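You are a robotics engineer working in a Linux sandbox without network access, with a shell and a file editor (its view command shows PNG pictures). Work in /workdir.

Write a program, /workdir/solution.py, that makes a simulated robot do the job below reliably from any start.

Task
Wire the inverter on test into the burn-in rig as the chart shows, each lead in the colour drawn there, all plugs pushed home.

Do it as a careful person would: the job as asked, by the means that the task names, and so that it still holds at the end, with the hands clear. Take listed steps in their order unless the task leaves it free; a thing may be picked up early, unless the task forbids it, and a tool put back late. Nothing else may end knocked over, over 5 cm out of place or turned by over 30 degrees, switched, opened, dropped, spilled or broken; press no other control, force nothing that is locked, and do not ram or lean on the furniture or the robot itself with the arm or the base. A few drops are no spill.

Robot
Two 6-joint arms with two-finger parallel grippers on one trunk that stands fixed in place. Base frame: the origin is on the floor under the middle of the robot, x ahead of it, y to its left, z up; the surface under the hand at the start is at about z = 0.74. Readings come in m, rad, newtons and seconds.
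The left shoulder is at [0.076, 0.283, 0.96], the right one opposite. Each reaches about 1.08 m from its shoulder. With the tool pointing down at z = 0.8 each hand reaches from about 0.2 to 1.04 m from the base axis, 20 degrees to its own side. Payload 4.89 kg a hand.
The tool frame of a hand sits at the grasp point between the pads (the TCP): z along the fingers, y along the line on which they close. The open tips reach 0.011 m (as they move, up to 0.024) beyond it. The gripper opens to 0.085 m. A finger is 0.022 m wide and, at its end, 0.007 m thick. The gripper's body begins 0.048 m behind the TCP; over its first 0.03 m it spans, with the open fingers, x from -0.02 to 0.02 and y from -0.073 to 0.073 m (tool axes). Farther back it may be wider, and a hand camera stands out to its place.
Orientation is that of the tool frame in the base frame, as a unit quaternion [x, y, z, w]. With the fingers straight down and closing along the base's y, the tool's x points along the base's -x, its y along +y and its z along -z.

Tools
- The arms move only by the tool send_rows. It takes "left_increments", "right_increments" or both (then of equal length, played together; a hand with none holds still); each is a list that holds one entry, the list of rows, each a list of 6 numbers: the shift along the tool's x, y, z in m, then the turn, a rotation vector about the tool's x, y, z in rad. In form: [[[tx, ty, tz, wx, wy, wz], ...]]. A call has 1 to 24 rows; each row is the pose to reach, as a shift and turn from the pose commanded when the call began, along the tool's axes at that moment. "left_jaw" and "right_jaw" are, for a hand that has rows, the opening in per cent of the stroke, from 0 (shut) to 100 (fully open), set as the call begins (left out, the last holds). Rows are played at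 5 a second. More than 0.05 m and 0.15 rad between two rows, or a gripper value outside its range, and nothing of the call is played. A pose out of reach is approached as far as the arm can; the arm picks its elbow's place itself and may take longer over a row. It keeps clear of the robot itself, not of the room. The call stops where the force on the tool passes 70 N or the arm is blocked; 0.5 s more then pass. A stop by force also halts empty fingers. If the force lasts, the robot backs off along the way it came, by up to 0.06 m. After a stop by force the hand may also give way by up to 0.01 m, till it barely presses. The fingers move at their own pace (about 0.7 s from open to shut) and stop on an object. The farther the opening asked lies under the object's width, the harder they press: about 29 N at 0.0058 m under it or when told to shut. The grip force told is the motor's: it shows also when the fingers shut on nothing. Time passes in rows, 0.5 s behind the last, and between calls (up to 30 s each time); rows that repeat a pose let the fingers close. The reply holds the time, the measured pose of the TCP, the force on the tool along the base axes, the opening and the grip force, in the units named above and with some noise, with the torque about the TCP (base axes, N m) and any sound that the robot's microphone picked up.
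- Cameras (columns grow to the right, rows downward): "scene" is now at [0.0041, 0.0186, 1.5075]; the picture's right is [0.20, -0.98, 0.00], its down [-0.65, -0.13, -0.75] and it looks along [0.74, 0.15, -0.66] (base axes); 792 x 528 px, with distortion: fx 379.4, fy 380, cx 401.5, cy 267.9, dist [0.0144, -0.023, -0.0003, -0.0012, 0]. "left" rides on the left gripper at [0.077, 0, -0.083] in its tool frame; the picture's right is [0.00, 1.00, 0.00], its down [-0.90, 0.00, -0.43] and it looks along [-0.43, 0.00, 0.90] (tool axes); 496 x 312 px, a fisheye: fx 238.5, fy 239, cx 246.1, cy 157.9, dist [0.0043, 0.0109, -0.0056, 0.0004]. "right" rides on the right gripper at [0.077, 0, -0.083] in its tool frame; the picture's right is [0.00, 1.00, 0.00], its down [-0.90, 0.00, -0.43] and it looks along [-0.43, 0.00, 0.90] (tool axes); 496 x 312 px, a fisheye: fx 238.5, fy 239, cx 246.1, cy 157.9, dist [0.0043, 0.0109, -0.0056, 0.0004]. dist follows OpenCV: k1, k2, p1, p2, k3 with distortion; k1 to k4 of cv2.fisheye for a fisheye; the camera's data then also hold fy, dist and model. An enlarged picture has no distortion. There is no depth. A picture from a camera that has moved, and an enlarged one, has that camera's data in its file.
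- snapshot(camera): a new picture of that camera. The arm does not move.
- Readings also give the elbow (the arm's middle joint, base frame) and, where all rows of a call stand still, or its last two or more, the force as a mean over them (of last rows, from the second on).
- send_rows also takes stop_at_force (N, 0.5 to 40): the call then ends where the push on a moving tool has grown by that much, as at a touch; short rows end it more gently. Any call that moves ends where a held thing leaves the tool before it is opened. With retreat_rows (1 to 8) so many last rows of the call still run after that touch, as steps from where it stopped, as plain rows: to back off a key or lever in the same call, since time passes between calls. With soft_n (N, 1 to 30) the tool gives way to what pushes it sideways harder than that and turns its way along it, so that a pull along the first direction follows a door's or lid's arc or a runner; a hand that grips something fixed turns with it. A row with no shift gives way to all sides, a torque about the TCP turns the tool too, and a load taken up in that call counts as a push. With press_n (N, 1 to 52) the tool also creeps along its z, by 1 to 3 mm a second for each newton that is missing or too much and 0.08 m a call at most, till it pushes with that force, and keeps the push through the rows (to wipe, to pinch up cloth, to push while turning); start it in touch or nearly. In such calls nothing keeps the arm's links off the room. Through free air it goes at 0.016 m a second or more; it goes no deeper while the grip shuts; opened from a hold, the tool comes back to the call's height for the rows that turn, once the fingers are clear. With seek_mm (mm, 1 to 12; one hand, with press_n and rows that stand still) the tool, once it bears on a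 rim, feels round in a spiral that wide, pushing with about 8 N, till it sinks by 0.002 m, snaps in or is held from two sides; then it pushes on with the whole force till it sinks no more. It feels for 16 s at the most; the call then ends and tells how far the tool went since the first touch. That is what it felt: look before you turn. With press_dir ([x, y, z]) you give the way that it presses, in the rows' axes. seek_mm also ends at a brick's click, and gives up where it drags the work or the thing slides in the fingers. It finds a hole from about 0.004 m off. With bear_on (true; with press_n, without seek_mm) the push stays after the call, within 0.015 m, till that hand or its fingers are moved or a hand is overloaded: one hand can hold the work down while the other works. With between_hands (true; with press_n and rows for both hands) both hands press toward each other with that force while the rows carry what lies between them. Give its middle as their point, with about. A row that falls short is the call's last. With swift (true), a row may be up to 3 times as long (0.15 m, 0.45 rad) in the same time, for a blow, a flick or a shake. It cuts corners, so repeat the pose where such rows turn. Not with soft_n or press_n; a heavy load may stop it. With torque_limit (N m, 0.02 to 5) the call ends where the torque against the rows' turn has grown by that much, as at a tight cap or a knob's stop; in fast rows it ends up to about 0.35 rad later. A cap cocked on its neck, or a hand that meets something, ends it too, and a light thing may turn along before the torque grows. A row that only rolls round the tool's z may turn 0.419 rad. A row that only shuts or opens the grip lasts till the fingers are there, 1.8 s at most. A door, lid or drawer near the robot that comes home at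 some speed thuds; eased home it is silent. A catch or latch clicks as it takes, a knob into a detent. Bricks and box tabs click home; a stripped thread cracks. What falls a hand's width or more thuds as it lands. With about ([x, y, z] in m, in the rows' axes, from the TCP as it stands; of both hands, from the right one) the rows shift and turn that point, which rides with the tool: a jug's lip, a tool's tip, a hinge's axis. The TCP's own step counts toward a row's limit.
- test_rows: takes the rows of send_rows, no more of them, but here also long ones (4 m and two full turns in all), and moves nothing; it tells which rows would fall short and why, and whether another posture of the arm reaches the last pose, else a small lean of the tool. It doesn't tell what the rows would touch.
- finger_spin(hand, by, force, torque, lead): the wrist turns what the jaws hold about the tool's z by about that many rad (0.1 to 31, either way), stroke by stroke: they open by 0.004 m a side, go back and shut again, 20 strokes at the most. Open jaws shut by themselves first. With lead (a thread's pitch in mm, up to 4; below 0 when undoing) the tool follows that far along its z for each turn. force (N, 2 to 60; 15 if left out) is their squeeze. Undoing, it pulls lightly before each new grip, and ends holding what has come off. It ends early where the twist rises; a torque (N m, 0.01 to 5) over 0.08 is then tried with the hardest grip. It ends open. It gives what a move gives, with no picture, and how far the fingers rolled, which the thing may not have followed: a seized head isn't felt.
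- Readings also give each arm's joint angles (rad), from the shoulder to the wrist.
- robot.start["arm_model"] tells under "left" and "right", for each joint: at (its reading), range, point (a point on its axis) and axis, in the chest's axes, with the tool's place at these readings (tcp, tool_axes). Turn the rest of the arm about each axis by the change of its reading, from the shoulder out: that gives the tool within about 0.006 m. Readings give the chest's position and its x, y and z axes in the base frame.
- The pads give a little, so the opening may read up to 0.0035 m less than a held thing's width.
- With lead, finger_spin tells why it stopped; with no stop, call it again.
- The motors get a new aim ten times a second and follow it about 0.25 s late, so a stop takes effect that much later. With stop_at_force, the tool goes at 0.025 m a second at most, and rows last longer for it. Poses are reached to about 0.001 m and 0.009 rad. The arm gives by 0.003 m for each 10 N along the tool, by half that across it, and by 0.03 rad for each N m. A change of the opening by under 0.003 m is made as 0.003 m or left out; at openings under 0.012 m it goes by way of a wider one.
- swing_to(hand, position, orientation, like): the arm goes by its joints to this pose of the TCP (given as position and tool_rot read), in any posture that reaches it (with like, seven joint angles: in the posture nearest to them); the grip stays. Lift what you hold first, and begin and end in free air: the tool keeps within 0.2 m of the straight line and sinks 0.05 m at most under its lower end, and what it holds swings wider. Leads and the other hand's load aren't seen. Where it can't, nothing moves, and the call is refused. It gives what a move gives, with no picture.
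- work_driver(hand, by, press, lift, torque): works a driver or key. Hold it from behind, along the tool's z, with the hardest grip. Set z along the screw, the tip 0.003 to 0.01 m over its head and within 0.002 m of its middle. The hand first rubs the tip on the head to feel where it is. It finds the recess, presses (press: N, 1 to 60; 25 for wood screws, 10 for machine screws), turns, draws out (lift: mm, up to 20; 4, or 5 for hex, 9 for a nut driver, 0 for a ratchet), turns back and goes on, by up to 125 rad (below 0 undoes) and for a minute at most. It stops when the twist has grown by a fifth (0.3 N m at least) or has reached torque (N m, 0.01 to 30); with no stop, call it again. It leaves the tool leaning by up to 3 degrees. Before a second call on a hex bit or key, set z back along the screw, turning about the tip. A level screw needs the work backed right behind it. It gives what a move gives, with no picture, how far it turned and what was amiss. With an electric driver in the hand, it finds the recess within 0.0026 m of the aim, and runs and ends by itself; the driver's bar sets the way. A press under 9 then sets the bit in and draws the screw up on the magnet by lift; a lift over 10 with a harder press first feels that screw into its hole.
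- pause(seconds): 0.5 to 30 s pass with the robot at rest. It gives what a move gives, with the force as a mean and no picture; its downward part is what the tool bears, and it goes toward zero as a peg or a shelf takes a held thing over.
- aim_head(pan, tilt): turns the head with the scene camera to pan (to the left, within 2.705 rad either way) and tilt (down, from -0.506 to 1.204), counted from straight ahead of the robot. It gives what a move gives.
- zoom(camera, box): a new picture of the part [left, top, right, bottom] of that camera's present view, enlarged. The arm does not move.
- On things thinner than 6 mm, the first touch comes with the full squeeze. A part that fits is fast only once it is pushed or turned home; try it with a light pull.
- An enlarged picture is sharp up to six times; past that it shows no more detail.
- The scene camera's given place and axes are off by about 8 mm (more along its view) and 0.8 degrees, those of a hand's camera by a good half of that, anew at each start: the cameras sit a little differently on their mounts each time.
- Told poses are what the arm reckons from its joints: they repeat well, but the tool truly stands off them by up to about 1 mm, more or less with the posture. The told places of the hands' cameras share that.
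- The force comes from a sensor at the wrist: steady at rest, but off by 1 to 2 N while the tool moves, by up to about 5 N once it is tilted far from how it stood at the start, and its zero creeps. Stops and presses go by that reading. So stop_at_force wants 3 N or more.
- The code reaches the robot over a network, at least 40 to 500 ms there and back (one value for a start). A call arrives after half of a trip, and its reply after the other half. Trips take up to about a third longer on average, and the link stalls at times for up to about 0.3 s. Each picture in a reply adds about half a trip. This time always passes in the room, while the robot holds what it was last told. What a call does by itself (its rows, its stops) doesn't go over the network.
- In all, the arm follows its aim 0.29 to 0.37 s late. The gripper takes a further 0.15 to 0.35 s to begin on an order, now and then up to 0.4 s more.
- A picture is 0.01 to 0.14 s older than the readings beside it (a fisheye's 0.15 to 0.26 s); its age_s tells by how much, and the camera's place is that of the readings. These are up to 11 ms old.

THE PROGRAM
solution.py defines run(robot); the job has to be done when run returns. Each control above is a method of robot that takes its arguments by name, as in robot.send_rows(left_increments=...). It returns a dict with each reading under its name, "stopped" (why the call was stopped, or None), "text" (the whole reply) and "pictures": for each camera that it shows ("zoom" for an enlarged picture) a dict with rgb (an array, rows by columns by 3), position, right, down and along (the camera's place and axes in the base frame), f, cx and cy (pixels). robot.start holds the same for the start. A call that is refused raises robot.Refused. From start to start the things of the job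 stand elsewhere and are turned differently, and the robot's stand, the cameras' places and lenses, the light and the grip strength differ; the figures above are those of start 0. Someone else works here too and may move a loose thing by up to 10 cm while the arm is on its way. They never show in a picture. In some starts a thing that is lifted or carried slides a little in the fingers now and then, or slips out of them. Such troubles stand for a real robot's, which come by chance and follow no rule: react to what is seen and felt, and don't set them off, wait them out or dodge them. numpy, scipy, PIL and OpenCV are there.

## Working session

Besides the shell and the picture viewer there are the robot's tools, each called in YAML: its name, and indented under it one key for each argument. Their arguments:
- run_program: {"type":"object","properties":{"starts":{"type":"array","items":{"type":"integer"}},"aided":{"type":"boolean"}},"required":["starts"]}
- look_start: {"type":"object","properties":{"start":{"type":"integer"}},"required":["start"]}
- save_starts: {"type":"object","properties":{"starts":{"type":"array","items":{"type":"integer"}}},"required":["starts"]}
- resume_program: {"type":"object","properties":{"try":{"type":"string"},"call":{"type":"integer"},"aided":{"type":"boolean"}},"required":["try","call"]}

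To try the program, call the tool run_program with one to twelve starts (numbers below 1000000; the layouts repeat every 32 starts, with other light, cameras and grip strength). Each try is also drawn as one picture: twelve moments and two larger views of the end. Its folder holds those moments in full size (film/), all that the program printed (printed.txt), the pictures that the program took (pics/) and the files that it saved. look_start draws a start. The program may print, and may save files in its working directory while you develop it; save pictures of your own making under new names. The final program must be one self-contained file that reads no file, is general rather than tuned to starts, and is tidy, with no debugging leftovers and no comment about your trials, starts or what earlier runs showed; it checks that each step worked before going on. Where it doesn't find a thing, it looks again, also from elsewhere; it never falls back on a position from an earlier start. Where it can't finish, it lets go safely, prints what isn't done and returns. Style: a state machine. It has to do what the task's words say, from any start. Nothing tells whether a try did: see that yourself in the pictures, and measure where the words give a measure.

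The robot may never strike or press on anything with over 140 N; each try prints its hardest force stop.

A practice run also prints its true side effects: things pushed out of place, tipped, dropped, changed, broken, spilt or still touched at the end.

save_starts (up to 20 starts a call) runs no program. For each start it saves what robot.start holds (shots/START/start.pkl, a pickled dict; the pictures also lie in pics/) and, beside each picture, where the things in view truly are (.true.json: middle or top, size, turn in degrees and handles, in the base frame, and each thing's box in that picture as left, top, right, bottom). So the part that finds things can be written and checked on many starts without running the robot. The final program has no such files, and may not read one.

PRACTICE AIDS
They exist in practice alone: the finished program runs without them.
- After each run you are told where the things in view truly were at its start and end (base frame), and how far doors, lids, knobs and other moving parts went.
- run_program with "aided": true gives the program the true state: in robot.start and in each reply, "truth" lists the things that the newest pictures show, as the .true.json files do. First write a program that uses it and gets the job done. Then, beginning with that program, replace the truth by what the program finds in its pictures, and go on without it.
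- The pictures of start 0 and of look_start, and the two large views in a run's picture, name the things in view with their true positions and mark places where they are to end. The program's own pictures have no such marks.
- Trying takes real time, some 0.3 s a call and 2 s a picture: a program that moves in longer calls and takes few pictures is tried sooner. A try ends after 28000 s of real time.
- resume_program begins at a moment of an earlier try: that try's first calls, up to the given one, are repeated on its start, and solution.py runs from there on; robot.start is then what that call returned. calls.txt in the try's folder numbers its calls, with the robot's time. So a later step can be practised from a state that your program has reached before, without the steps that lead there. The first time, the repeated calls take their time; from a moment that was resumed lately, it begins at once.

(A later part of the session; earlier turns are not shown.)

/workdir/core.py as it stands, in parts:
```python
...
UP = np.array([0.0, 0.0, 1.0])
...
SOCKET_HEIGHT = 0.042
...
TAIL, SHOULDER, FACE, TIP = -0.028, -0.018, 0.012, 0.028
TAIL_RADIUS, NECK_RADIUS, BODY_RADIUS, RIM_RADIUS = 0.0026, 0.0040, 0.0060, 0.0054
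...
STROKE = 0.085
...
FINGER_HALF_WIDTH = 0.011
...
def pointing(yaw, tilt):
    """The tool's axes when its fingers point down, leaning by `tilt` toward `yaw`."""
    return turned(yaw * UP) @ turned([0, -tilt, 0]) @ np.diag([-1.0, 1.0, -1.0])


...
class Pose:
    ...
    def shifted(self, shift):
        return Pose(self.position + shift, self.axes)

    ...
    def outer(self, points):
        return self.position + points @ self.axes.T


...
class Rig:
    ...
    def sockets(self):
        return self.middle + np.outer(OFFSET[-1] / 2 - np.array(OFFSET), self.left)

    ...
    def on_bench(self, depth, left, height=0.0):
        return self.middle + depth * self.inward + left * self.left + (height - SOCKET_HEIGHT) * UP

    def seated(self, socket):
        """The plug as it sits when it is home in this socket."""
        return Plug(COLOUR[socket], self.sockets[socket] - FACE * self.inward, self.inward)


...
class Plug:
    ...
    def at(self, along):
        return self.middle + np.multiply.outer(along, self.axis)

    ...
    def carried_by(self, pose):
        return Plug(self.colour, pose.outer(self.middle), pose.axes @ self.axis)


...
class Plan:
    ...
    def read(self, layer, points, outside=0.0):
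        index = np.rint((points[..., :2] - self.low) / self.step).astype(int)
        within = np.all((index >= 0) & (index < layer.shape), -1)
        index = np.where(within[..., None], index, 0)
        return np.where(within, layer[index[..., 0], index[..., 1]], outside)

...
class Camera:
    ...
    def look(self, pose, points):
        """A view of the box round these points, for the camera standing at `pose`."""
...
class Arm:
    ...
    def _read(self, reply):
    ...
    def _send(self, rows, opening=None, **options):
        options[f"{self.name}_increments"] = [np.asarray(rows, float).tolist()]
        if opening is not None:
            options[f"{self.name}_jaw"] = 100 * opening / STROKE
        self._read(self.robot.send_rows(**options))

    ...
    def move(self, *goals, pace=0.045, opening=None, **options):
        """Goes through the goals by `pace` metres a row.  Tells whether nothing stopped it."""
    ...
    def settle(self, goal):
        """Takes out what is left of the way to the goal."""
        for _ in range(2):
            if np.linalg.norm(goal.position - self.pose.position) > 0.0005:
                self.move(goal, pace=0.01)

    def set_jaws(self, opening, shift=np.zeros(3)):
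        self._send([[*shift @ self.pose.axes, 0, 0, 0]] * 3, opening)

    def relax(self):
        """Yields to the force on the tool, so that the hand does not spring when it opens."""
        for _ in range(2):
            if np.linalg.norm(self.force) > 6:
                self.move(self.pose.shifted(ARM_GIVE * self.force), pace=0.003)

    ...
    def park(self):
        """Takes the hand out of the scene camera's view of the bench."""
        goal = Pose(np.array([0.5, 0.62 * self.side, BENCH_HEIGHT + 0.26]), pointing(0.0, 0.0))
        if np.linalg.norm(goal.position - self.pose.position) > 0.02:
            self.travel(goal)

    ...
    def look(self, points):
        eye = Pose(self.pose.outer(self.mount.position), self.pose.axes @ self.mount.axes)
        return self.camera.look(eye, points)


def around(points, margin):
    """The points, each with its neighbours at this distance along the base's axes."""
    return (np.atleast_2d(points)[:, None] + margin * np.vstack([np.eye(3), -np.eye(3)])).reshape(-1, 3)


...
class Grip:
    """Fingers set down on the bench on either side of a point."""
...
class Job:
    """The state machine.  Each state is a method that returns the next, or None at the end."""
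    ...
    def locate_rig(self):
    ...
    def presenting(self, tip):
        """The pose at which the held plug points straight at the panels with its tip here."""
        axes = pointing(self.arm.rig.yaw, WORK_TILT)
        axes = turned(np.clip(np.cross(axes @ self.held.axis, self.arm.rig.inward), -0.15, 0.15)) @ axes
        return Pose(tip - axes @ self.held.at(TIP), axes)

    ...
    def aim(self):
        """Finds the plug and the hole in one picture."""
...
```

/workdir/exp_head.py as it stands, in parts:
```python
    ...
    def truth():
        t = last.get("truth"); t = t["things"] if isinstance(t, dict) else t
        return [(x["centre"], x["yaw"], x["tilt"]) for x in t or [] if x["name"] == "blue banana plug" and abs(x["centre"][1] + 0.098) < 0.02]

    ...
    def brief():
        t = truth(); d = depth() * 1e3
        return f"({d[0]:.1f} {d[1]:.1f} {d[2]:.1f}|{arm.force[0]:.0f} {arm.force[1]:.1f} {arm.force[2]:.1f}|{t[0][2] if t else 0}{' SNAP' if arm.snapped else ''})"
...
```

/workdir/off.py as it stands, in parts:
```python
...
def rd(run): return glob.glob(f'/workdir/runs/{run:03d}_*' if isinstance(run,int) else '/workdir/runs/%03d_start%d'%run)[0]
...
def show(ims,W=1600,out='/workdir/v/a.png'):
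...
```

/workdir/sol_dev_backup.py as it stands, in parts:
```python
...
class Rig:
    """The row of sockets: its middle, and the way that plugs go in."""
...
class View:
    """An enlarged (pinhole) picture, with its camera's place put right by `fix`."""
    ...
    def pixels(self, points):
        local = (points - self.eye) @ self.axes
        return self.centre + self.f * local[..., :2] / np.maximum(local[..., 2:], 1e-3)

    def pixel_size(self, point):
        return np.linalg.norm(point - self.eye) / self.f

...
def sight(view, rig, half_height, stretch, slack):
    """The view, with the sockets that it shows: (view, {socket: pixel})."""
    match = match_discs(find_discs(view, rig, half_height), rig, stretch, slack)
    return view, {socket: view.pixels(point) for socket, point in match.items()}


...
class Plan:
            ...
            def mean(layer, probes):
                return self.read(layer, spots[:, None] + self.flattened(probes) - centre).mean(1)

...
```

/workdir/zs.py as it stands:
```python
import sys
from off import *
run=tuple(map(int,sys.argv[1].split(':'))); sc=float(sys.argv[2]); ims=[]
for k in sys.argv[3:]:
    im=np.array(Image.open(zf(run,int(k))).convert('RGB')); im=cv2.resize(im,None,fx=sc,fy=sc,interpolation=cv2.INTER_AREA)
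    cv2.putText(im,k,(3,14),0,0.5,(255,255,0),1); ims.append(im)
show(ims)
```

resume_program:
  try: "010_start1"
  call: 348
  aided: true

```text
start 1: the program ran to its end; ended at 973 s after 126 calls; force stops 0; side effects: rig blue neutral lead b is still touched; picture: runs/013_start1/film.png
truly, at the start (base frame, m): red test lead middle [0.688, 0.351, 0.743]; red banana plug middle [0.798, 0.384, 0.746], turned -89.0 degrees; red banana plug middle [0.799, 0.32, 0.746], turned -89.0 degrees; black test lead middle [0.648, 0.227, 0.743]; black banana plug middle [0.762, 0.237, 0.746], turned -101.0 degrees; black banana plug middle [0.75, 0.175, 0.746], turned -101.0 degrees; red test lead middle [0.654, 0.021, 0.743]; red banana plug middle [0.745, 0.09, 0.746], turned -69.0 degrees; red banana plug middle [0.768, 0.031, 0.746], turned -69.0 degrees; brown test lead middle [0.687, -0.139, 0.743]; brown banana plug middle [0.8, -0.124, 0.746], turned -99.0 degrees; brown banana plug middle [0.791, -0.187, 0.746], turned -99.0 degrees; blue test lead middle [0.745, -0.027, 0.744]; blue banana plug middle [0.846, 0.032, 0.746], turned -81.0 degrees; blue banana plug middle [0.855, -0.031, 0.746], turned -81.0 degrees; green test lead middle [0.684, -0.291, 0.743]
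truly, at the end (base frame, m): red test lead middle [0.766, 0.253, 0.761]; red banana plug middle [0.871, 0.324, 0.782], turned -90.0 degrees; red banana plug middle [0.871, 0.183, 0.782], turned -90.0 degrees; black test lead middle [0.774, 0.168, 0.764]; black banana plug middle [0.871, 0.274, 0.782], turned -90.0 degrees; black banana plug middle [0.871, 0.061, 0.782], turned -90.0 degrees; red test lead middle [0.764, 0.073, 0.761]; red banana plug middle [0.871, 0.135, 0.782], turned -90.0 degrees; red banana plug middle [0.871, 0.015, 0.782], turned -90.0 degrees; brown test lead middle [0.769, -0.136, 0.761]; brown banana plug middle [0.871, -0.051, 0.782], turned -90.0 degrees; brown banana plug middle [0.871, -0.221, 0.782], turned -90.0 degrees; blue test lead middle [0.76, -0.178, 0.776]; blue banana plug middle [0.871, -0.271, 0.782], turned -90.0 degrees; blue banana plug middle [0.835, -0.097, 0.781], turned 85.0 degrees; green test lead middle [0.768, -0.234, 0.765]
aim [-0.4  0.9 -0.2] [ 1.     0.006 -0.002] 0.91
0 0.001 (4.8 -0.3 0.3|-4 -0.8 0.0|90) (5.4 -0.2 0.3|-6 -0.5 -0.1|90) (7.3 -0.2 0.2|-5 0.0 0.0|90) (9.0 0.1 0.3|-5 -0.4 0.0|90) (9.8 0.2 0.3|-6 -0.8 0.4|90) (10.6 -0.1 0.3|-9 -1.3 0.6|90) (11.3 -0.0 0.2|-12 0.2 1.1|90)
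aim [-0.1 -0.  -0.7] [ 1.     0.002 -0.021] 0.94
0 0.0005 (4.7 0.2 0.1|-4 0.0 -0.4|90) (5.7 -0.1 -0.2|-6 -0.9 0.1|91) (7.4 0.0 -0.0|-5 -0.6 -0.3|91) (9.1 -0.1 -0.2|-5 -0.9 -0.7|91) (9.9 0.1 -0.1|-6 -1.2 0.0|91) (10.5 0.1 -0.3|-9 -1.4 0.2|91) (10.9 -0.0 -0.3|-11 0.1 0.7|91)
aim [-0.3 -0.   0.1] [1.    0.002 0.002] 0.91
0 0 (4.6 0.2 0.0|-4 -1.2 -1.6|90) (6.5 0.1 0.0|-4 -1.7 -1.2|90) (8.0 0.1 0.3|-4 -1.5 -1.0|91) (9.6 0.0 0.1|-6 -1.2 -0.4|90) (10.1 0.1 0.1|-9 -1.5 0.4|90) (10.3 0.1 0.1|-10 -1.5 0.6|90) (11.2 0.2 -0.1|-14 -2.2 0.9|91)
aim [ 0.1  0.1 -0.2] [ 1.     0.003 -0.012] 0.94
0 0.0015 (4.6 0.1 1.2|-4 -1.1 -1.2|89) (5.0 0.3 1.4|-5 -1.1 -1.2|89) (7.1 -0.0 1.2|-5 -1.2 -1.0|89) (8.9 0.2 1.6|-5 -1.5 -1.0|88) (9.7 -0.1 1.8|-7 -1.4 -0.8|87) (10.5 -0.0 1.6|-10 -2.5 -0.1|87) (11.0 -0.0 1.6|-12 -2.1 0.7|87)
aim [-0.6 -0.1 -1.2] [ 1.    -0.007 -0.028] 0.88
0.0007 0.0005 (4.2 0.3 -0.4|-5 -3.4 0.2|91) (5.0 0.3 -0.6|-8 -3.6 1.0|91) (7.3 0.1 -0.5|-4 -3.2 -1.6|91) (8.9 0.2 -0.6|-5 -3.3 -1.4|91) (9.1 0.2 -0.7|-6 -3.4 -1.4|91) (10.0 0.1 -0.7|-10 -4.0 0.4|91) (10.6 0.0 -0.5|-13 -4.4 1.1|91)
aim [-0.1  0.   0.4] [1.    0.002 0.016] 0.94
-0.0007 0.0005 (4.7 -0.6 0.5|-5 0.2 0.0|91) (5.5 -0.3 0.1|-8 -1.0 -0.1|91) (7.2 -0.4 0.1|-4 1.1 -0.4|91) (8.8 -0.2 0.1|-5 1.2 -0.6|91) (9.5 -0.2 0.2|-7 0.8 -0.4|91) (9.8 -0.2 0.2|-10 0.6 0.1|91) (10.3 -0.2 0.2|-12 0.5 0.4|91)
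aim [-0.2  0.   0.4] [1.    0.008 0.012] 0.91
0 -0.0005 (4.1 0.0 -0.2|-5 -0.9 0.8|92) (5.0 -0.1 -0.9|-7 -1.1 0.3|92) (7.6 0.2 -0.5|-6 -1.0 -0.4|93) (8.9 0.2 -0.6|-6 -1.0 0.3|93) (9.3 0.2 -0.7|-9 -1.3 0.8|93) (9.6 0.2 -0.7|-12 -1.8 1.5|93)
aim [-0.1 -0.   0.7] [1.    0.001 0.015] 0.97
```

```bash
cd /workdir; sed -n 303,345p runs/010_start1/log.txt | cut -c1-140 | grep -v "^filled"; for s in 2; do grep -h "^enter\|^push\|^==" runs/010_start$s/log.txt | cut -c1-50 | tr '\n' ' ' | sed 's/==/\n/g' | sed 's/\[ *0\.[0-9 .-]*\] *-\?[0-9]* \[([^e]*//' ; done; python zs.py 10:1 1 104 107 110 | tail -1
```

```text
push 0.0222 [-25.1  -3.6   8.9] False
[let_go call 357 zoom 104 t 792.3 real 1084]
[survey call 359 zoom 104 t 796.7 real 1089]
   seated 7 -0.028 0.009
[choose call 363 zoom 107 t 801.4 real 1095]
inverter N: the plug is not quite home
[press_home call 363 zoom 107 t 801.4 real 1095]
relief 0.0068
press [0.0008 0.0004 0.0008] [-22.8  -4.5   3.1] 0.0068 False
press [0.0039 0.0005 0.0035] [-39.8  -7.1  10.3] 0.0047 False
press [0.0043 0.0005 0.0038] [-60.8 -10.3  14.6] 0.0047 False
[let_go call 371 zoom 107 t 823.9 real 1132]
[survey call 373 zoom 107 t 828.0 real 1138]
   seated 7 -0.0275 0.008
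[choose call 377 zoom 110 t 832.5 real 1144]
inverter N: the plug is not quite home
[press_home call 377 zoom 110 t 832.5 real 1144]
relief 0.0071
press [0.0007 0.0002 0.0004] [-22.8  -4.3   3. ] 0.0071 False
press [0.0032 0.0003 0.0014] [-35.5  -6.4   7.2] 0.0077 False
press [0.0039 0.0005 0.0016] [-56.2  -9.3  10.8] 0.0077 False
[let_go call 385 zoom 110 t 855.5 real 1170]
[survey call 387 zoom 110 t 859.8 real 1177]
   seated 7 -0.028 0.0079
[choose call 391 zoom 113 t 864.3 real 1184]
inverter N: the plug is not quite home
[press_home call 391 zoom 113 t 864.3 real 1184]
relief 0.0071
press [0.0005 0.0002 0.0003] [-22.5  -4.    3.2] 0.0071 False
press [ 0.0036  0.0004 -0.0003] [-34.2  -5.9   5. ] 0.0077 False
press [ 0.0046  0.0003 -0.0003] [-52.9  -8.    7. ] 0.0081 False
[let_go call 399 zoom 113 t 886.3 real 1209]
[survey call 401 zoom 113 t 890.6 real 1214]
   seated 7 -0.028 0.0076
[choose call 405 zoom 116 t 895.1 real 1221]
inverter N: the plug is not quite home
[press_home call 405 zoom 116 t 895.1 real 1221]
relief 0.0071
press [0.0006 0.     0.0003] [-22.6  -3.6   4.5] 0.0071 False

 5 right enter 0.0077 [-6.6 -0.3  0.4] False push 0.0122 [-21.7  -0.7   2.9] False push 0.0181 [-20.1  -0.7   1. ] True 
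 3 left enter 0.0061 [-8.   1.2  2.2] False push 0.0126 [-18.6   2.9   4.5] False push 0.0172 [-19.6   3.9   1.3] True 
 9 right enter 0.0073 [-5.1 -0.2  1.1] False push 0.0136 [-18.1  -0.9   2.6] False push 0.016 [-22.4  -1.6   3.2] True 
 6 right enter 0.0077 [-5.3 -0.2  0.2] False push 0.015 [-15.6  -1.5   2.1] True push 0.0156 [-20.3  -2.3   3. ] False 
 11 right enter -0.0004 [-1.2 -1.1 -0.6] True push 0.0133 [-12.9  -1.    3. ] False push 0.0157 [-21.9  -0.9   3.4] True 
 8 right enter 0.0076 [-3.7  0.  -0.6] False push 0.0145 [-14.   -0.1   0.7] True push 0.0156 [-22.1  -0.1   4. ] False 
 1 left enter 0.0084 [-3.3  0.8  1.2] False push 0.0147 [-11.8   1.6   2. ] False push 0.0171 [-17.1   2.1   3.6] True 
 4 left enter 0.006 [-10.    2.7   1.8] False push 0.0121 [-21.3   4.4   4. ] False push 0.0169 [-25.3   5.5   4.4] True 
 0 left enter 0.0072 [-6.9  1.6  0.4] False push 0.0144 [-16.5   0.9   0.5] False push 0.0178 [-16.9   2.1   0.9] True 
 2 left enter 0.0076 [-5.4  1.   0.8] False push 0.0141 [-15.2   2.    2.7] False push 0.016 [-19.1   3.    3.6] True 
 7 right enter 0.0078 [-4.1 -0.7  0.3] False push 0.0149 [-11.8  -1.2   1. ] True push 0.0163 [-17.5  -1.4   3.2] False 
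 10 right enter 0.0085 [-4.2 -1.1  3. ] False push 0.0153 [-11.8  -1.7   4.4] True 
```

```bash
cd /workdir; cat >> exp_head.py <<'E'
    def servo(point, axes, steps, limit, size=0.002, dz=0.0):
        local = arm.pose.local(point); log = []; ref = point + dz * UP
        for k in range(steps):
            now = arm.pose.outer(local)
            shift = size * inward + ((ref - now)[2] + 0.15 * size) * UP + 0.00015 * (arm.force @ rig.left) * rig.left
            turn = Rotation.from_matrix(arm.pose.axes.T @ axes).as_rotvec()
            arm._send([[*(shift @ arm.pose.axes), *turn]] * 3, about=local.tolist())
            t = truth(); d = (arm.pose.outer(local) - point) * 1e3
            log.append(f"({d[0]:.1f} {d[1]:.1f} {d[2]:.1f}|{arm.force[0]:.0f} {arm.force[1]:.1f} {arm.force[2]:.1f}|{t[0][0][0] if t else 0} {t[0][2] if t else 0} w{1e3*arm.width:.1f}{' SNAP' if arm.snapped else ''})")
            if arm.snapped or arm.force[0] < -limit or d[0] > 11: break
        print(" ".join(log))
    def relief(tilt, gap, dz=0.0):
        arm.relax(); arm.set_jaws(0.022); print("open", truth())
        plug = rig.seated(7); behind = plug.at(SHOULDER - gap - FINGER_HALF_WIDTH - 0.002)
        pose = Grip(behind, rig.yaw, tilt, 0.02).pose(behind[2] - BODY_RADIUS - 0.003)
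        arm.move(pose, pace=0.005); arm.settle(pose); arm.set_jaws(0.0); print("relief", arm.width, arm.force, truth())
        servo(behind, pose.axes, 16, 48, dz=dz)
E
cat > exp2.py <<'E'

    job.aim()
    before = job.presenting(job.hole - 0.004 * inward)
    arm.move(before, pace=0.008); arm.settle(before)
    arm.move(before.shifted(0.012 * inward), pace=0.002); print(brief())
    p = arm.pose.outer(job.held.at(-0.009)); p[2] = job.hole[2] + 0.0004
    servo(p, before.axes, 9, 24, 0.0015)
    if not arm.snapped: relief(0.04, 0.005)
    arm.look(around([job.held.carried_by(arm.pose).at(TAIL - 0.004), rig.sockets[7]], 0.012))
E
cat core.py exp_head.py exp2.py > solution.py; python -c "import ast;ast.parse(open('solution.py').read())"
```

```text
(no output)
```

resume_program:
  try: "010_start1"
  call: 348
  aided: true

```text
start 1: the program ran to its end; ended at 820 s after 26 calls; force stops 0; side effects: rig blue neutral lead b is still touched; picture: runs/014_start1/film.png
truly, at the start (base frame, m): red test lead middle [0.688, 0.351, 0.743]; red banana plug middle [0.798, 0.384, 0.746], turned -89.0 degrees; red banana plug middle [0.799, 0.32, 0.746], turned -89.0 degrees; black test lead middle [0.648, 0.227, 0.743]; black banana plug middle [0.762, 0.237, 0.746], turned -101.0 degrees; black banana plug middle [0.75, 0.175, 0.746], turned -101.0 degrees; red test lead middle [0.654, 0.021, 0.743]; red banana plug middle [0.745, 0.09, 0.746], turned -69.0 degrees; red banana plug middle [0.768, 0.031, 0.746], turned -69.0 degrees; brown test lead middle [0.687, -0.139, 0.743]; brown banana plug middle [0.8, -0.124, 0.746], turned -99.0 degrees; brown banana plug middle [0.791, -0.187, 0.746], turned -99.0 degrees; blue test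 lead middle [0.745, -0.027, 0.744]; blue banana plug middle [0.846, 0.032, 0.746], turned -81.0 degrees; blue banana plug middle [0.855, -0.031, 0.746], turned -81.0 degrees; green test lead middle [0.684, -0.291, 0.743]
truly, at the end (base frame, m): red test lead middle [0.766, 0.253, 0.761]; red banana plug middle [0.871, 0.324, 0.782], turned -90.0 degrees; red banana plug middle [0.871, 0.183, 0.782], turned -90.0 degrees; black test lead middle [0.774, 0.168, 0.764]; black banana plug middle [0.871, 0.274, 0.782], turned -90.0 degrees; black banana plug middle [0.871, 0.061, 0.782], turned -90.0 degrees; red test lead middle [0.764, 0.073, 0.761]; red banana plug middle [0.871, 0.135, 0.782], turned -90.0 degrees; red banana plug middle [0.871, 0.015, 0.782], turned -90.0 degrees; brown test lead middle [0.77, -0.129, 0.761]; brown banana plug middle [0.871, -0.051, 0.782], turned -90.0 degrees; brown banana plug middle [0.871, -0.221, 0.782], turned -90.0 degrees; blue test lead middle [0.774, -0.174, 0.774]; blue banana plug middle [0.871, -0.271, 0.782], turned -90.0 degrees; blue banana plug middle [0.871, -0.097, 0.782], turned 88.0 degrees; green test lead middle [0.768, -0.232, 0.766]
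aim [-0.4  0.9 -0.2] [ 1.     0.007 -0.002] 0.91
(6.2 -0.3 -0.4|-7 -1.1 0.1|91)
(1.6 0.4 0.0|-5 -0.8 0.2|0.862 91 w12.1) (3.2 0.0 0.0|-5 -1.0 -0.8|0.864 91 w12.1) (3.9 0.2 0.0|-7 -0.6 -1.0|0.865 91 w12.1) (4.4 0.1 0.1|-10 -0.8 -0.4|0.865 91 w12.1) (5.1 0.3 0.1|-12 0.4 -0.2|0.866 91 w12.1) (5.8 0.3 0.3|-15 -0.1 0.9|0.866 91 w12.1) (6.5 0.2 -0.1|-18 -0.2 0.0|0.867 92 w12.1) (7.5 0.4 0.4|-19 -0.7 1.3|0.867 92 w12.1) (8.0 0.5 0.6|-20 -0.4 2.1|0.867 92 w12.1)
open [([0.867, -0.097, 0.781], 87.0, 91)]
relief 0.0071 [-0.1 -0.7  0.3] [([0.867, -0.097, 0.781], 86.0, 91)]
(-0.0 -0.0 -0.2|-7 -1.7 1.4|0.867 92 w7.1) (-0.1 0.1 -0.2|-13 -2.2 0.8|0.867 92 w7.1) (-0.0 0.3 -0.3|-19 -2.8 1.9|0.867 92 w7.1) (3.8 -0.0 0.4|-13 -0.8 -0.1|0.871 91 w7.1 SNAP)
```

```bash
cd /workdir; cat > exp3.py <<'E'

def run(robot):
    import pickle
    job = Job(robot); job.locate_rig(); rig = job.rig; data = {"rig": (rig.middle, rig.yaw)}
    for arm in job.arms:
        rec = data[arm.name] = {"views": [], "fingers": []}
        def keep(v): return dict(rgb=v.rgb.astype(np.uint8), position=v.told.position, right=v.told.axes[:, 0], down=v.told.axes[:, 1], along=v.told.axes[:, 2], f=v.f, cx=v.centre[0], cy=v.centre[1])
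        for k, (left, height, tilt, yaw) in enumerate(((0.30, 0.12, 0.4, -0.5), (0.22, 0.15, 0.3, 0.0), (0.12, 0.10, 0.7, 0.0), (0.05, 0.12, 0.4, 0.5))):
            pose = Pose(rig.on_bench(-0.11, left * arm.side, height), pointing(rig.yaw + yaw * arm.side, tilt))
            (arm.move if k else arm.travel)(pose, opening=STROKE)
            near = rig.on_bench(0, (left + 0.15 * yaw) * arm.side, SOCKET_HEIGHT)
            pts = around([near + 0.11 * way * rig.left for way in (-1, 1)], 0.04)
            a = keep(arm.look(pts)); arm._read(robot.pause(seconds=0.7)); b = keep(arm.look(pts))
            rec["views"].append((a, b))
        arm.move(Pose(rig.on_bench(-0.2, 0.2 * arm.side, 0.12), pointing(0.0, -0.1)))
        for opening in (STROKE, 0.05, 0.022, 0.0):
            arm.set_jaws(opening); arm._read(robot.pause(seconds=1))
            v = arm.look(arm.pose.outer(around([[0, y * (opening / 2 + 0.005), 0.012] for y in (-1, 1)], 0.022)))
            rec["fingers"].append((keep(v), arm.width, arm.pose.position, arm.pose.axes))
        arm.set_jaws(STROKE); arm.park()
    pickle.dump(data, open("data.pkl", "wb"))
E
cat core.py exp3.py > solution.py; python -c "import ast;ast.parse(open('solution.py').read())"
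```

```text
(no output)
```

run_program:
  starts: [0,1,2,3,4,5]

```text
start 0: the program ran to its end; ended at 78 s after 67 calls; force stops 0; side effects: none; picture: runs/015_start0/film.png
truly, at the start (base frame, m): red test lead middle [0.571, 0.361, 0.743]; red banana plug middle [0.684, 0.341, 0.746], turned -116.0 degrees; red banana plug middle [0.656, 0.284, 0.746], turned -116.0 degrees; black test lead middle [0.533, 0.096, 0.744]; black banana plug middle [0.637, 0.132, 0.746], turned -88.0 degrees; black banana plug middle [0.648, 0.056, 0.746], turned -97.0 degrees; red test lead middle [0.616, 0.039, 0.743]; red banana plug middle [0.724, 0.075, 0.746], turned -89.0 degrees; red banana plug middle [0.727, 0.011, 0.746], turned -89.0 degrees; brown test lead middle [0.587, -0.172, 0.743]; brown banana plug middle [0.702, -0.171, 0.746], turned -106.0 degrees; brown banana plug middle [0.685, -0.232, 0.746], turned -106.0 degrees; blue test lead middle [0.573, -0.053, 0.743]; blue banana plug middle [0.685, -0.021, 0.746], turned -86.0 degrees; blue banana plug middle [0.682, -0.085, 0.746], turned -91.0 degrees; green test lead middle [0.566, -0.353, 0.743]
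truly, at the end (base frame, m): red test lead middle [0.571, 0.361, 0.743]; red banana plug middle [0.684, 0.341, 0.746], turned -116.0 degrees; red banana plug middle [0.656, 0.284, 0.746], turned -116.0 degrees; black test lead middle [0.533, 0.096, 0.744]; black banana plug middle [0.637, 0.132, 0.746], turned -88.0 degrees; black banana plug middle [0.648, 0.056, 0.746], turned -97.0 degrees; red test lead middle [0.616, 0.039, 0.743]; red banana plug middle [0.724, 0.075, 0.746], turned -89.0 degrees; red banana plug middle [0.727, 0.011, 0.746], turned -89.0 degrees; brown test lead middle [0.587, -0.172, 0.743]; brown banana plug middle [0.702, -0.171, 0.746], turned -106.0 degrees; brown banana plug middle [0.685, -0.232, 0.746], turned -106.0 degrees; blue test lead middle [0.573, -0.053, 0.743]; blue banana plug middle [0.685, -0.021, 0.746], turned -86.0 degrees; blue banana plug middle [0.682, -0.085, 0.746], turned -91.0 degrees; green test lead middle [0.566, -0.353, 0.743]

start 1: the program ran to its end; ended at 108 s after 67 calls; force stops 0; side effects: none; picture: runs/015_start1/film.png
truly, at the start (base frame, m): red test lead middle [0.688, 0.351, 0.743]; red banana plug middle [0.798, 0.384, 0.746], turned -89.0 degrees; red banana plug middle [0.799, 0.32, 0.746], turned -89.0 degrees; black test lead middle [0.648, 0.227, 0.743]; black banana plug middle [0.762, 0.237, 0.746], turned -101.0 degrees; black banana plug middle [0.75, 0.175, 0.746], turned -101.0 degrees; red test lead middle [0.654, 0.021, 0.743]; red banana plug middle [0.745, 0.09, 0.746], turned -69.0 degrees; red banana plug middle [0.768, 0.031, 0.746], turned -69.0 degrees; brown test lead middle [0.687, -0.139, 0.743]; brown banana plug middle [0.8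, -0.124, 0.746], turned -99.0 degrees; brown banana plug middle [0.791, -0.187, 0.746], turned -99.0 degrees; blue test lead middle [0.745, -0.027, 0.744]; blue banana plug middle [0.846, 0.032, 0.746], turned -81.0 degrees; blue banana plug middle [0.855, -0.031, 0.746], turned -81.0 degrees; green test lead middle [0.684, -0.291, 0.743]
truly, at the end (base frame, m): red test lead middle [0.688, 0.351, 0.743]; red banana plug middle [0.798, 0.384, 0.746], turned -89.0 degrees; red banana plug middle [0.799, 0.32, 0.746], turned -89.0 degrees; black test lead middle [0.648, 0.227, 0.743]; black banana plug middle [0.762, 0.237, 0.746], turned -101.0 degrees; black banana plug middle [0.75, 0.175, 0.746], turned -101.0 degrees; red test lead middle [0.654, 0.021, 0.743]; red banana plug middle [0.745, 0.09, 0.746], turned -69.0 degrees; red banana plug middle [0.768, 0.031, 0.746], turned -69.0 degrees; brown test lead middle [0.687, -0.139, 0.743]; brown banana plug middle [0.8, -0.124, 0.746], turned -99.0 degrees; brown banana plug middle [0.791, -0.187, 0.746], turned -99.0 degrees; blue test lead middle [0.745, -0.027, 0.744]; blue banana plug middle [0.846, 0.032, 0.746], turned -81.0 degrees; blue banana plug middle [0.855, -0.031, 0.746], turned -81.0 degrees; green test lead middle [0.684, -0.291, 0.743]

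start 2: the program ran to its end; ended at 86 s after 67 calls; force stops 0; side effects: none; picture: runs/015_start2/film.png
truly, at the start (base frame, m): red test lead middle [0.565, 0.265, 0.743]; red banana plug middle [0.667, 0.317, 0.746], turned -79.0 degrees; red banana plug middle [0.679, 0.254, 0.746], turned -79.0 degrees; black test lead middle [0.619, 0.126, 0.743]; black banana plug middle [0.721, 0.177, 0.746], turned -80.0 degrees; black banana plug middle [0.733, 0.114, 0.746], turned -80.0 degrees; red test lead middle [0.611, -0.011, 0.743]; red banana plug middle [0.718, 0.031, 0.746], turned -85.0 degrees; red banana plug middle [0.724, -0.033, 0.746], turned -85.0 degrees; brown test lead middle [0.616, -0.192, 0.743]; brown banana plug middle [0.733, -0.201, 0.746], turned -118.0 degrees; brown banana plug middle [0.703, -0.257, 0.746], turned -118.0 degrees; blue test lead middle [0.569, -0.105, 0.743]; blue banana plug middle [0.682, -0.085, 0.746], turned -96.0 degrees; blue banana plug middle [0.676, -0.149, 0.746], turned -96.0 degrees; green test lead middle [0.613, -0.371, 0.743]
truly, at the end (base frame, m): red test lead middle [0.565, 0.265, 0.743]; red banana plug middle [0.667, 0.317, 0.746], turned -79.0 degrees; red banana plug middle [0.679, 0.254, 0.746], turned -79.0 degrees; black test lead middle [0.619, 0.126, 0.743]; black banana plug middle [0.721, 0.177, 0.746], turned -80.0 degrees; black banana plug middle [0.733, 0.114, 0.746], turned -80.0 degrees; red test lead middle [0.611, -0.011, 0.743]; red banana plug middle [0.718, 0.031, 0.746], turned -85.0 degrees; red banana plug middle [0.724, -0.033, 0.746], turned -85.0 degrees; brown test lead middle [0.616, -0.192, 0.743]; brown banana plug middle [0.733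, -0.201, 0.746], turned -118.0 degrees; brown banana plug middle [0.703, -0.257, 0.746], turned -118.0 degrees; blue test lead middle [0.569, -0.105, 0.743]; blue banana plug middle [0.682, -0.085, 0.746], turned -96.0 degrees; blue banana plug middle [0.676, -0.149, 0.746], turned -96.0 degrees; green test lead middle [0.613, -0.371, 0.743]

start 3: the program ran to its end; ended at 82 s after 67 calls; force stops 0; side effects: none; picture: runs/015_start3/film.png
truly, at the start (base frame, m): red test lead middle [0.601, 0.242, 0.743]; red banana plug middle [0.693, 0.31, 0.746], turned -71.0 degrees; red banana plug middle [0.715, 0.25, 0.746], turned -72.0 degrees; black test lead middle [0.546, 0.149, 0.743]; black banana plug middle [0.661, 0.141, 0.746], turned -104.0 degrees; black banana plug middle [0.641, 0.1, 0.746], turned -103.0 degrees; red test lead middle [0.616, -0.004, 0.743]; red banana plug middle [0.714, 0.056, 0.746], turned -75.0 degrees; red banana plug middle [0.731, -0.006, 0.746], turned -75.0 degrees; brown test lead middle [0.558, -0.184, 0.744]; brown banana plug middle [0.669, -0.207, 0.746], turned -117.0 degrees; brown banana plug middle [0.642, -0.263, 0.746], turned -120.0 degrees; blue test lead middle [0.576, -0.107, 0.744]; blue banana plug middle [0.681, -0.059, 0.746], turned -80.0 degrees; blue banana plug middle [0.689, -0.123, 0.746], turned -84.0 degrees; green test lead middle [0.544, -0.398, 0.743]
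truly, at the end (base frame, m): red test lead middle [0.601, 0.242, 0.743]; red banana plug middle [0.693, 0.31, 0.746], turned -71.0 degrees; red banana plug middle [0.715, 0.25, 0.746], turned -72.0 degrees; black test lead middle [0.546, 0.149, 0.743]; black banana plug middle [0.661, 0.141, 0.746], turned -104.0 degrees; black banana plug middle [0.641, 0.1, 0.746], turned -103.0 degrees; red test lead middle [0.616, -0.004, 0.743]; red banana plug middle [0.714, 0.056, 0.746], turned -75.0 degrees; red banana plug middle [0.731, -0.006, 0.746], turned -75.0 degrees; brown test lead middle [0.558, -0.184, 0.744]; brown banana plug middle [0.669, -0.207, 0.746], turned -117.0 degrees; brown banana plug middle [0.642, -0.263, 0.746], turned -120.0 degrees; blue test lead middle [0.576, -0.107, 0.744]; blue banana plug middle [0.681, -0.059, 0.746], turned -80.0 degrees; blue banana plug middle [0.689, -0.123, 0.746], turned -84.0 degrees; green test lead middle [0.544, -0.398, 0.743]

start 4: the program ran to its end; ended at 106 s after 67 calls; force stops 0; side effects: none; picture: runs/015_start4/film.png
truly, at the start (base frame, m): red test lead middle [0.619, 0.316, 0.743]; red banana plug middle [0.733, 0.327, 0.746], turned -101.0 degrees; red banana plug middle [0.721, 0.264, 0.746], turned -101.0 degrees; black test lead middle [0.547, 0.102, 0.744]; black banana plug middle [0.651, 0.148, 0.746], turned -86.0 degrees; black banana plug middle [0.661, 0.086, 0.746], turned -82.0 degrees; red test lead middle [0.587, 0.023, 0.744]; red banana plug middle [0.706, 0.04, 0.746], turned -94.0 degrees; red banana plug middle [0.686, -0.02, 0.746], turned -94.0 degrees; brown test lead middle [0.511, -0.162, 0.745]; brown banana plug middle [0.624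, -0.122, 0.746], turned -86.0 degrees; brown banana plug middle [0.617, -0.187, 0.746], turned -84.0 degrees; blue test lead middle [0.643, -0.102, 0.743]; blue banana plug middle [0.756, -0.122, 0.746], turned -116.0 degrees; blue banana plug middle [0.728, -0.179, 0.746], turned -116.0 degrees; green test lead middle [0.557, -0.249, 0.744]
truly, at the end (base frame, m): red test lead middle [0.619, 0.316, 0.743]; red banana plug middle [0.733, 0.327, 0.746], turned -101.0 degrees; red banana plug middle [0.721, 0.264, 0.746], turned -101.0 degrees; black test lead middle [0.547, 0.102, 0.744]; black banana plug middle [0.651, 0.148, 0.746], turned -86.0 degrees; black banana plug middle [0.661, 0.086, 0.746], turned -82.0 degrees; red test lead middle [0.587, 0.023, 0.744]; red banana plug middle [0.706, 0.04, 0.746], turned -94.0 degrees; red banana plug middle [0.686, -0.02, 0.746], turned -94.0 degrees; brown test lead middle [0.511, -0.162, 0.745]; brown banana plug middle [0.624, -0.122, 0.746], turned -86.0 degrees; brown banana plug middle [0.617, -0.187, 0.746], turned -84.0 degrees; blue test lead middle [0.643, -0.102, 0.743]; blue banana plug middle [0.756, -0.122, 0.746], turned -116.0 degrees; blue banana plug middle [0.728, -0.179, 0.746], turned -116.0 degrees; green test lead middle [0.557, -0.249, 0.744]

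start 5: the program ran to its end; ended at 107 s after 67 calls; force stops 0; side effects: none; picture: runs/015_start5/film.png
truly, at the start (base frame, m): red test lead middle [0.662, 0.377, 0.745]; red banana plug middle [0.767, 0.425, 0.746], turned -82.0 degrees; red banana plug middle [0.774, 0.363, 0.746], turned -82.0 degrees; black test lead middle [0.674, 0.321, 0.743]; black banana plug middle [0.787, 0.303, 0.746], turned -115.0 degrees; black banana plug middle [0.76, 0.245, 0.746], turned -115.0 degrees; red test lead middle [0.715, 0.175, 0.743]; red banana plug middle [0.827, 0.151, 0.746], turned -118.0 degrees; red banana plug middle [0.797, 0.095, 0.746], turned -118.0 degrees; brown test lead middle [0.623, -0.065, 0.742]; brown banana plug middle [0.723, -0.008, 0.746], turned -76.0 degrees; brown banana plug middle [0.738, -0.07, 0.746], turned -76.0 degrees; blue test lead middle [0.709, -0.045, 0.745]; blue banana plug middle [0.805, 0.013, 0.746], turned -73.0 degrees; blue banana plug middle [0.824, -0.048, 0.746], turned -73.0 degrees; green test lead middle [0.712, -0.265, 0.743]
truly, at the end (base frame, m): red test lead middle [0.662, 0.377, 0.745]; red banana plug middle [0.767, 0.425, 0.746], turned -82.0 degrees; red banana plug middle [0.774, 0.363, 0.746], turned -82.0 degrees; black test lead middle [0.674, 0.321, 0.743]; black banana plug middle [0.787, 0.303, 0.746], turned -115.0 degrees; black banana plug middle [0.76, 0.245, 0.746], turned -115.0 degrees; red test lead middle [0.715, 0.175, 0.743]; red banana plug middle [0.827, 0.151, 0.746], turned -118.0 degrees; red banana plug middle [0.797, 0.095, 0.746], turned -118.0 degrees; brown test lead middle [0.623, -0.065, 0.742]; brown banana plug middle [0.723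, -0.008, 0.746], turned -76.0 degrees; brown banana plug middle [0.738, -0.07, 0.746], turned -76.0 degrees; blue test lead middle [0.709, -0.045, 0.745]; blue banana plug middle [0.805, 0.013, 0.746], turned -73.0 degrees; blue banana plug middle [0.824, -0.048, 0.746], turned -73.0 degrees; green test lead middle [0.712, -0.265, 0.743]
```

```bash
cd /workdir; cat > t12.py <<'E'
from off import *
ims=[]
for s in range(6):
    d=pickle.load(open(rd((15,s))+'/data.pkl','rb')); rig=Rig(*d['rig'])
    for name in ('left','right'):
        out=[]
        for a,b in d[name]['views']:
            A,B=[sight(View(p,np.zeros(6)),rig,0.04,0.25,0.05) for p in (a,b)]
            ks=[k for k in A[1] if k in B[1]]
            pa=np.array([A[1][k]-A[0].pixels(rig.sockets[k]) for k in ks]); pb=np.array([B[1][k]-B[0].pixels(rig.sockets[k]) for k in ks])
            out.append(((pa-pb).mean(0)*1e3*A[0].pixel_size(rig.sockets[ks].mean(0))).round(2).tolist() if ks else None)
        print(s,name,out,[round(f[1],4) for f in d[name]['fingers']])
        if s in (0,4) and name=='left': ims+=[f[0]['rgb'] for f in d[name]['fingers']]
show([cv2.resize(i,None,fx=.8,fy=.8,interpolation=cv2.INTER_AREA) for i in ims])
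E
python t12.py
```

```text
0 left [[0.07, 0.06], [0.04, 0.69], [0.12, -0.03], [-0.18, 0.14]] [0.0851, 0.0506, 0.0224, 0.0]
0 right [[0.05, 0.02], [-0.06, -0.03], [-0.32, -0.2], [-0.04, 0.09]] [0.0851, 0.0506, 0.0224, 0.0]
1 left [[0.02, -0.02], [0.04, 0.14], [0.02, 0.08], [-0.09, 0.07]] [0.0853, 0.0505, 0.0223, 0.0]
1 right [[0.12, -0.12], [-0.07, 0.06], [-0.16, 0.03], [-0.0, 0.07]] [0.0853, 0.0505, 0.0223, 0.0]
2 left [[0.2, -0.08], [-0.02, 0.04], [-0.06, 0.12], [0.02, -0.14]] [0.085, 0.0503, 0.0222, 0.0]
2 right [[-0.07, -0.02], [0.21, -0.01], [0.02, 0.28], [0.0, -0.08]] [0.085, 0.0503, 0.0222, 0.0]
3 left [[-0.12, 0.09], [-0.01, 0.49], [-0.22, 0.5], [-0.08, 0.15]] [0.0853, 0.0504, 0.0224, 0.0]
3 right [[-0.07, -0.02], [-0.13, 0.25], [0.52, -0.8], [0.27, 0.03]] [0.0853, 0.0504, 0.0224, 0.0]
4 left [[-0.05, -0.01], [0.04, -0.01], [0.13, 0.01], [-0.24, 0.0]] [0.0851, 0.0506, 0.0224, 0.0]
4 right [[-0.03, 0.02], [-0.01, -0.08], [-0.33, -0.15], [0.13, -0.03]] [0.0851, 0.0506, 0.0224, 0.0]
5 left [[-0.02, -0.03], [0.04, 0.04], [0.02, 0.01], [-0.12, 0.1]] [0.0851, 0.0505, 0.0224, 0.0]
5 right [[-0.0, 0.22], [0.01, 0.13], [0.05, -0.01], [0.05, 0.03]] [0.0851, 0.0505, 0.022, 0.0]
```

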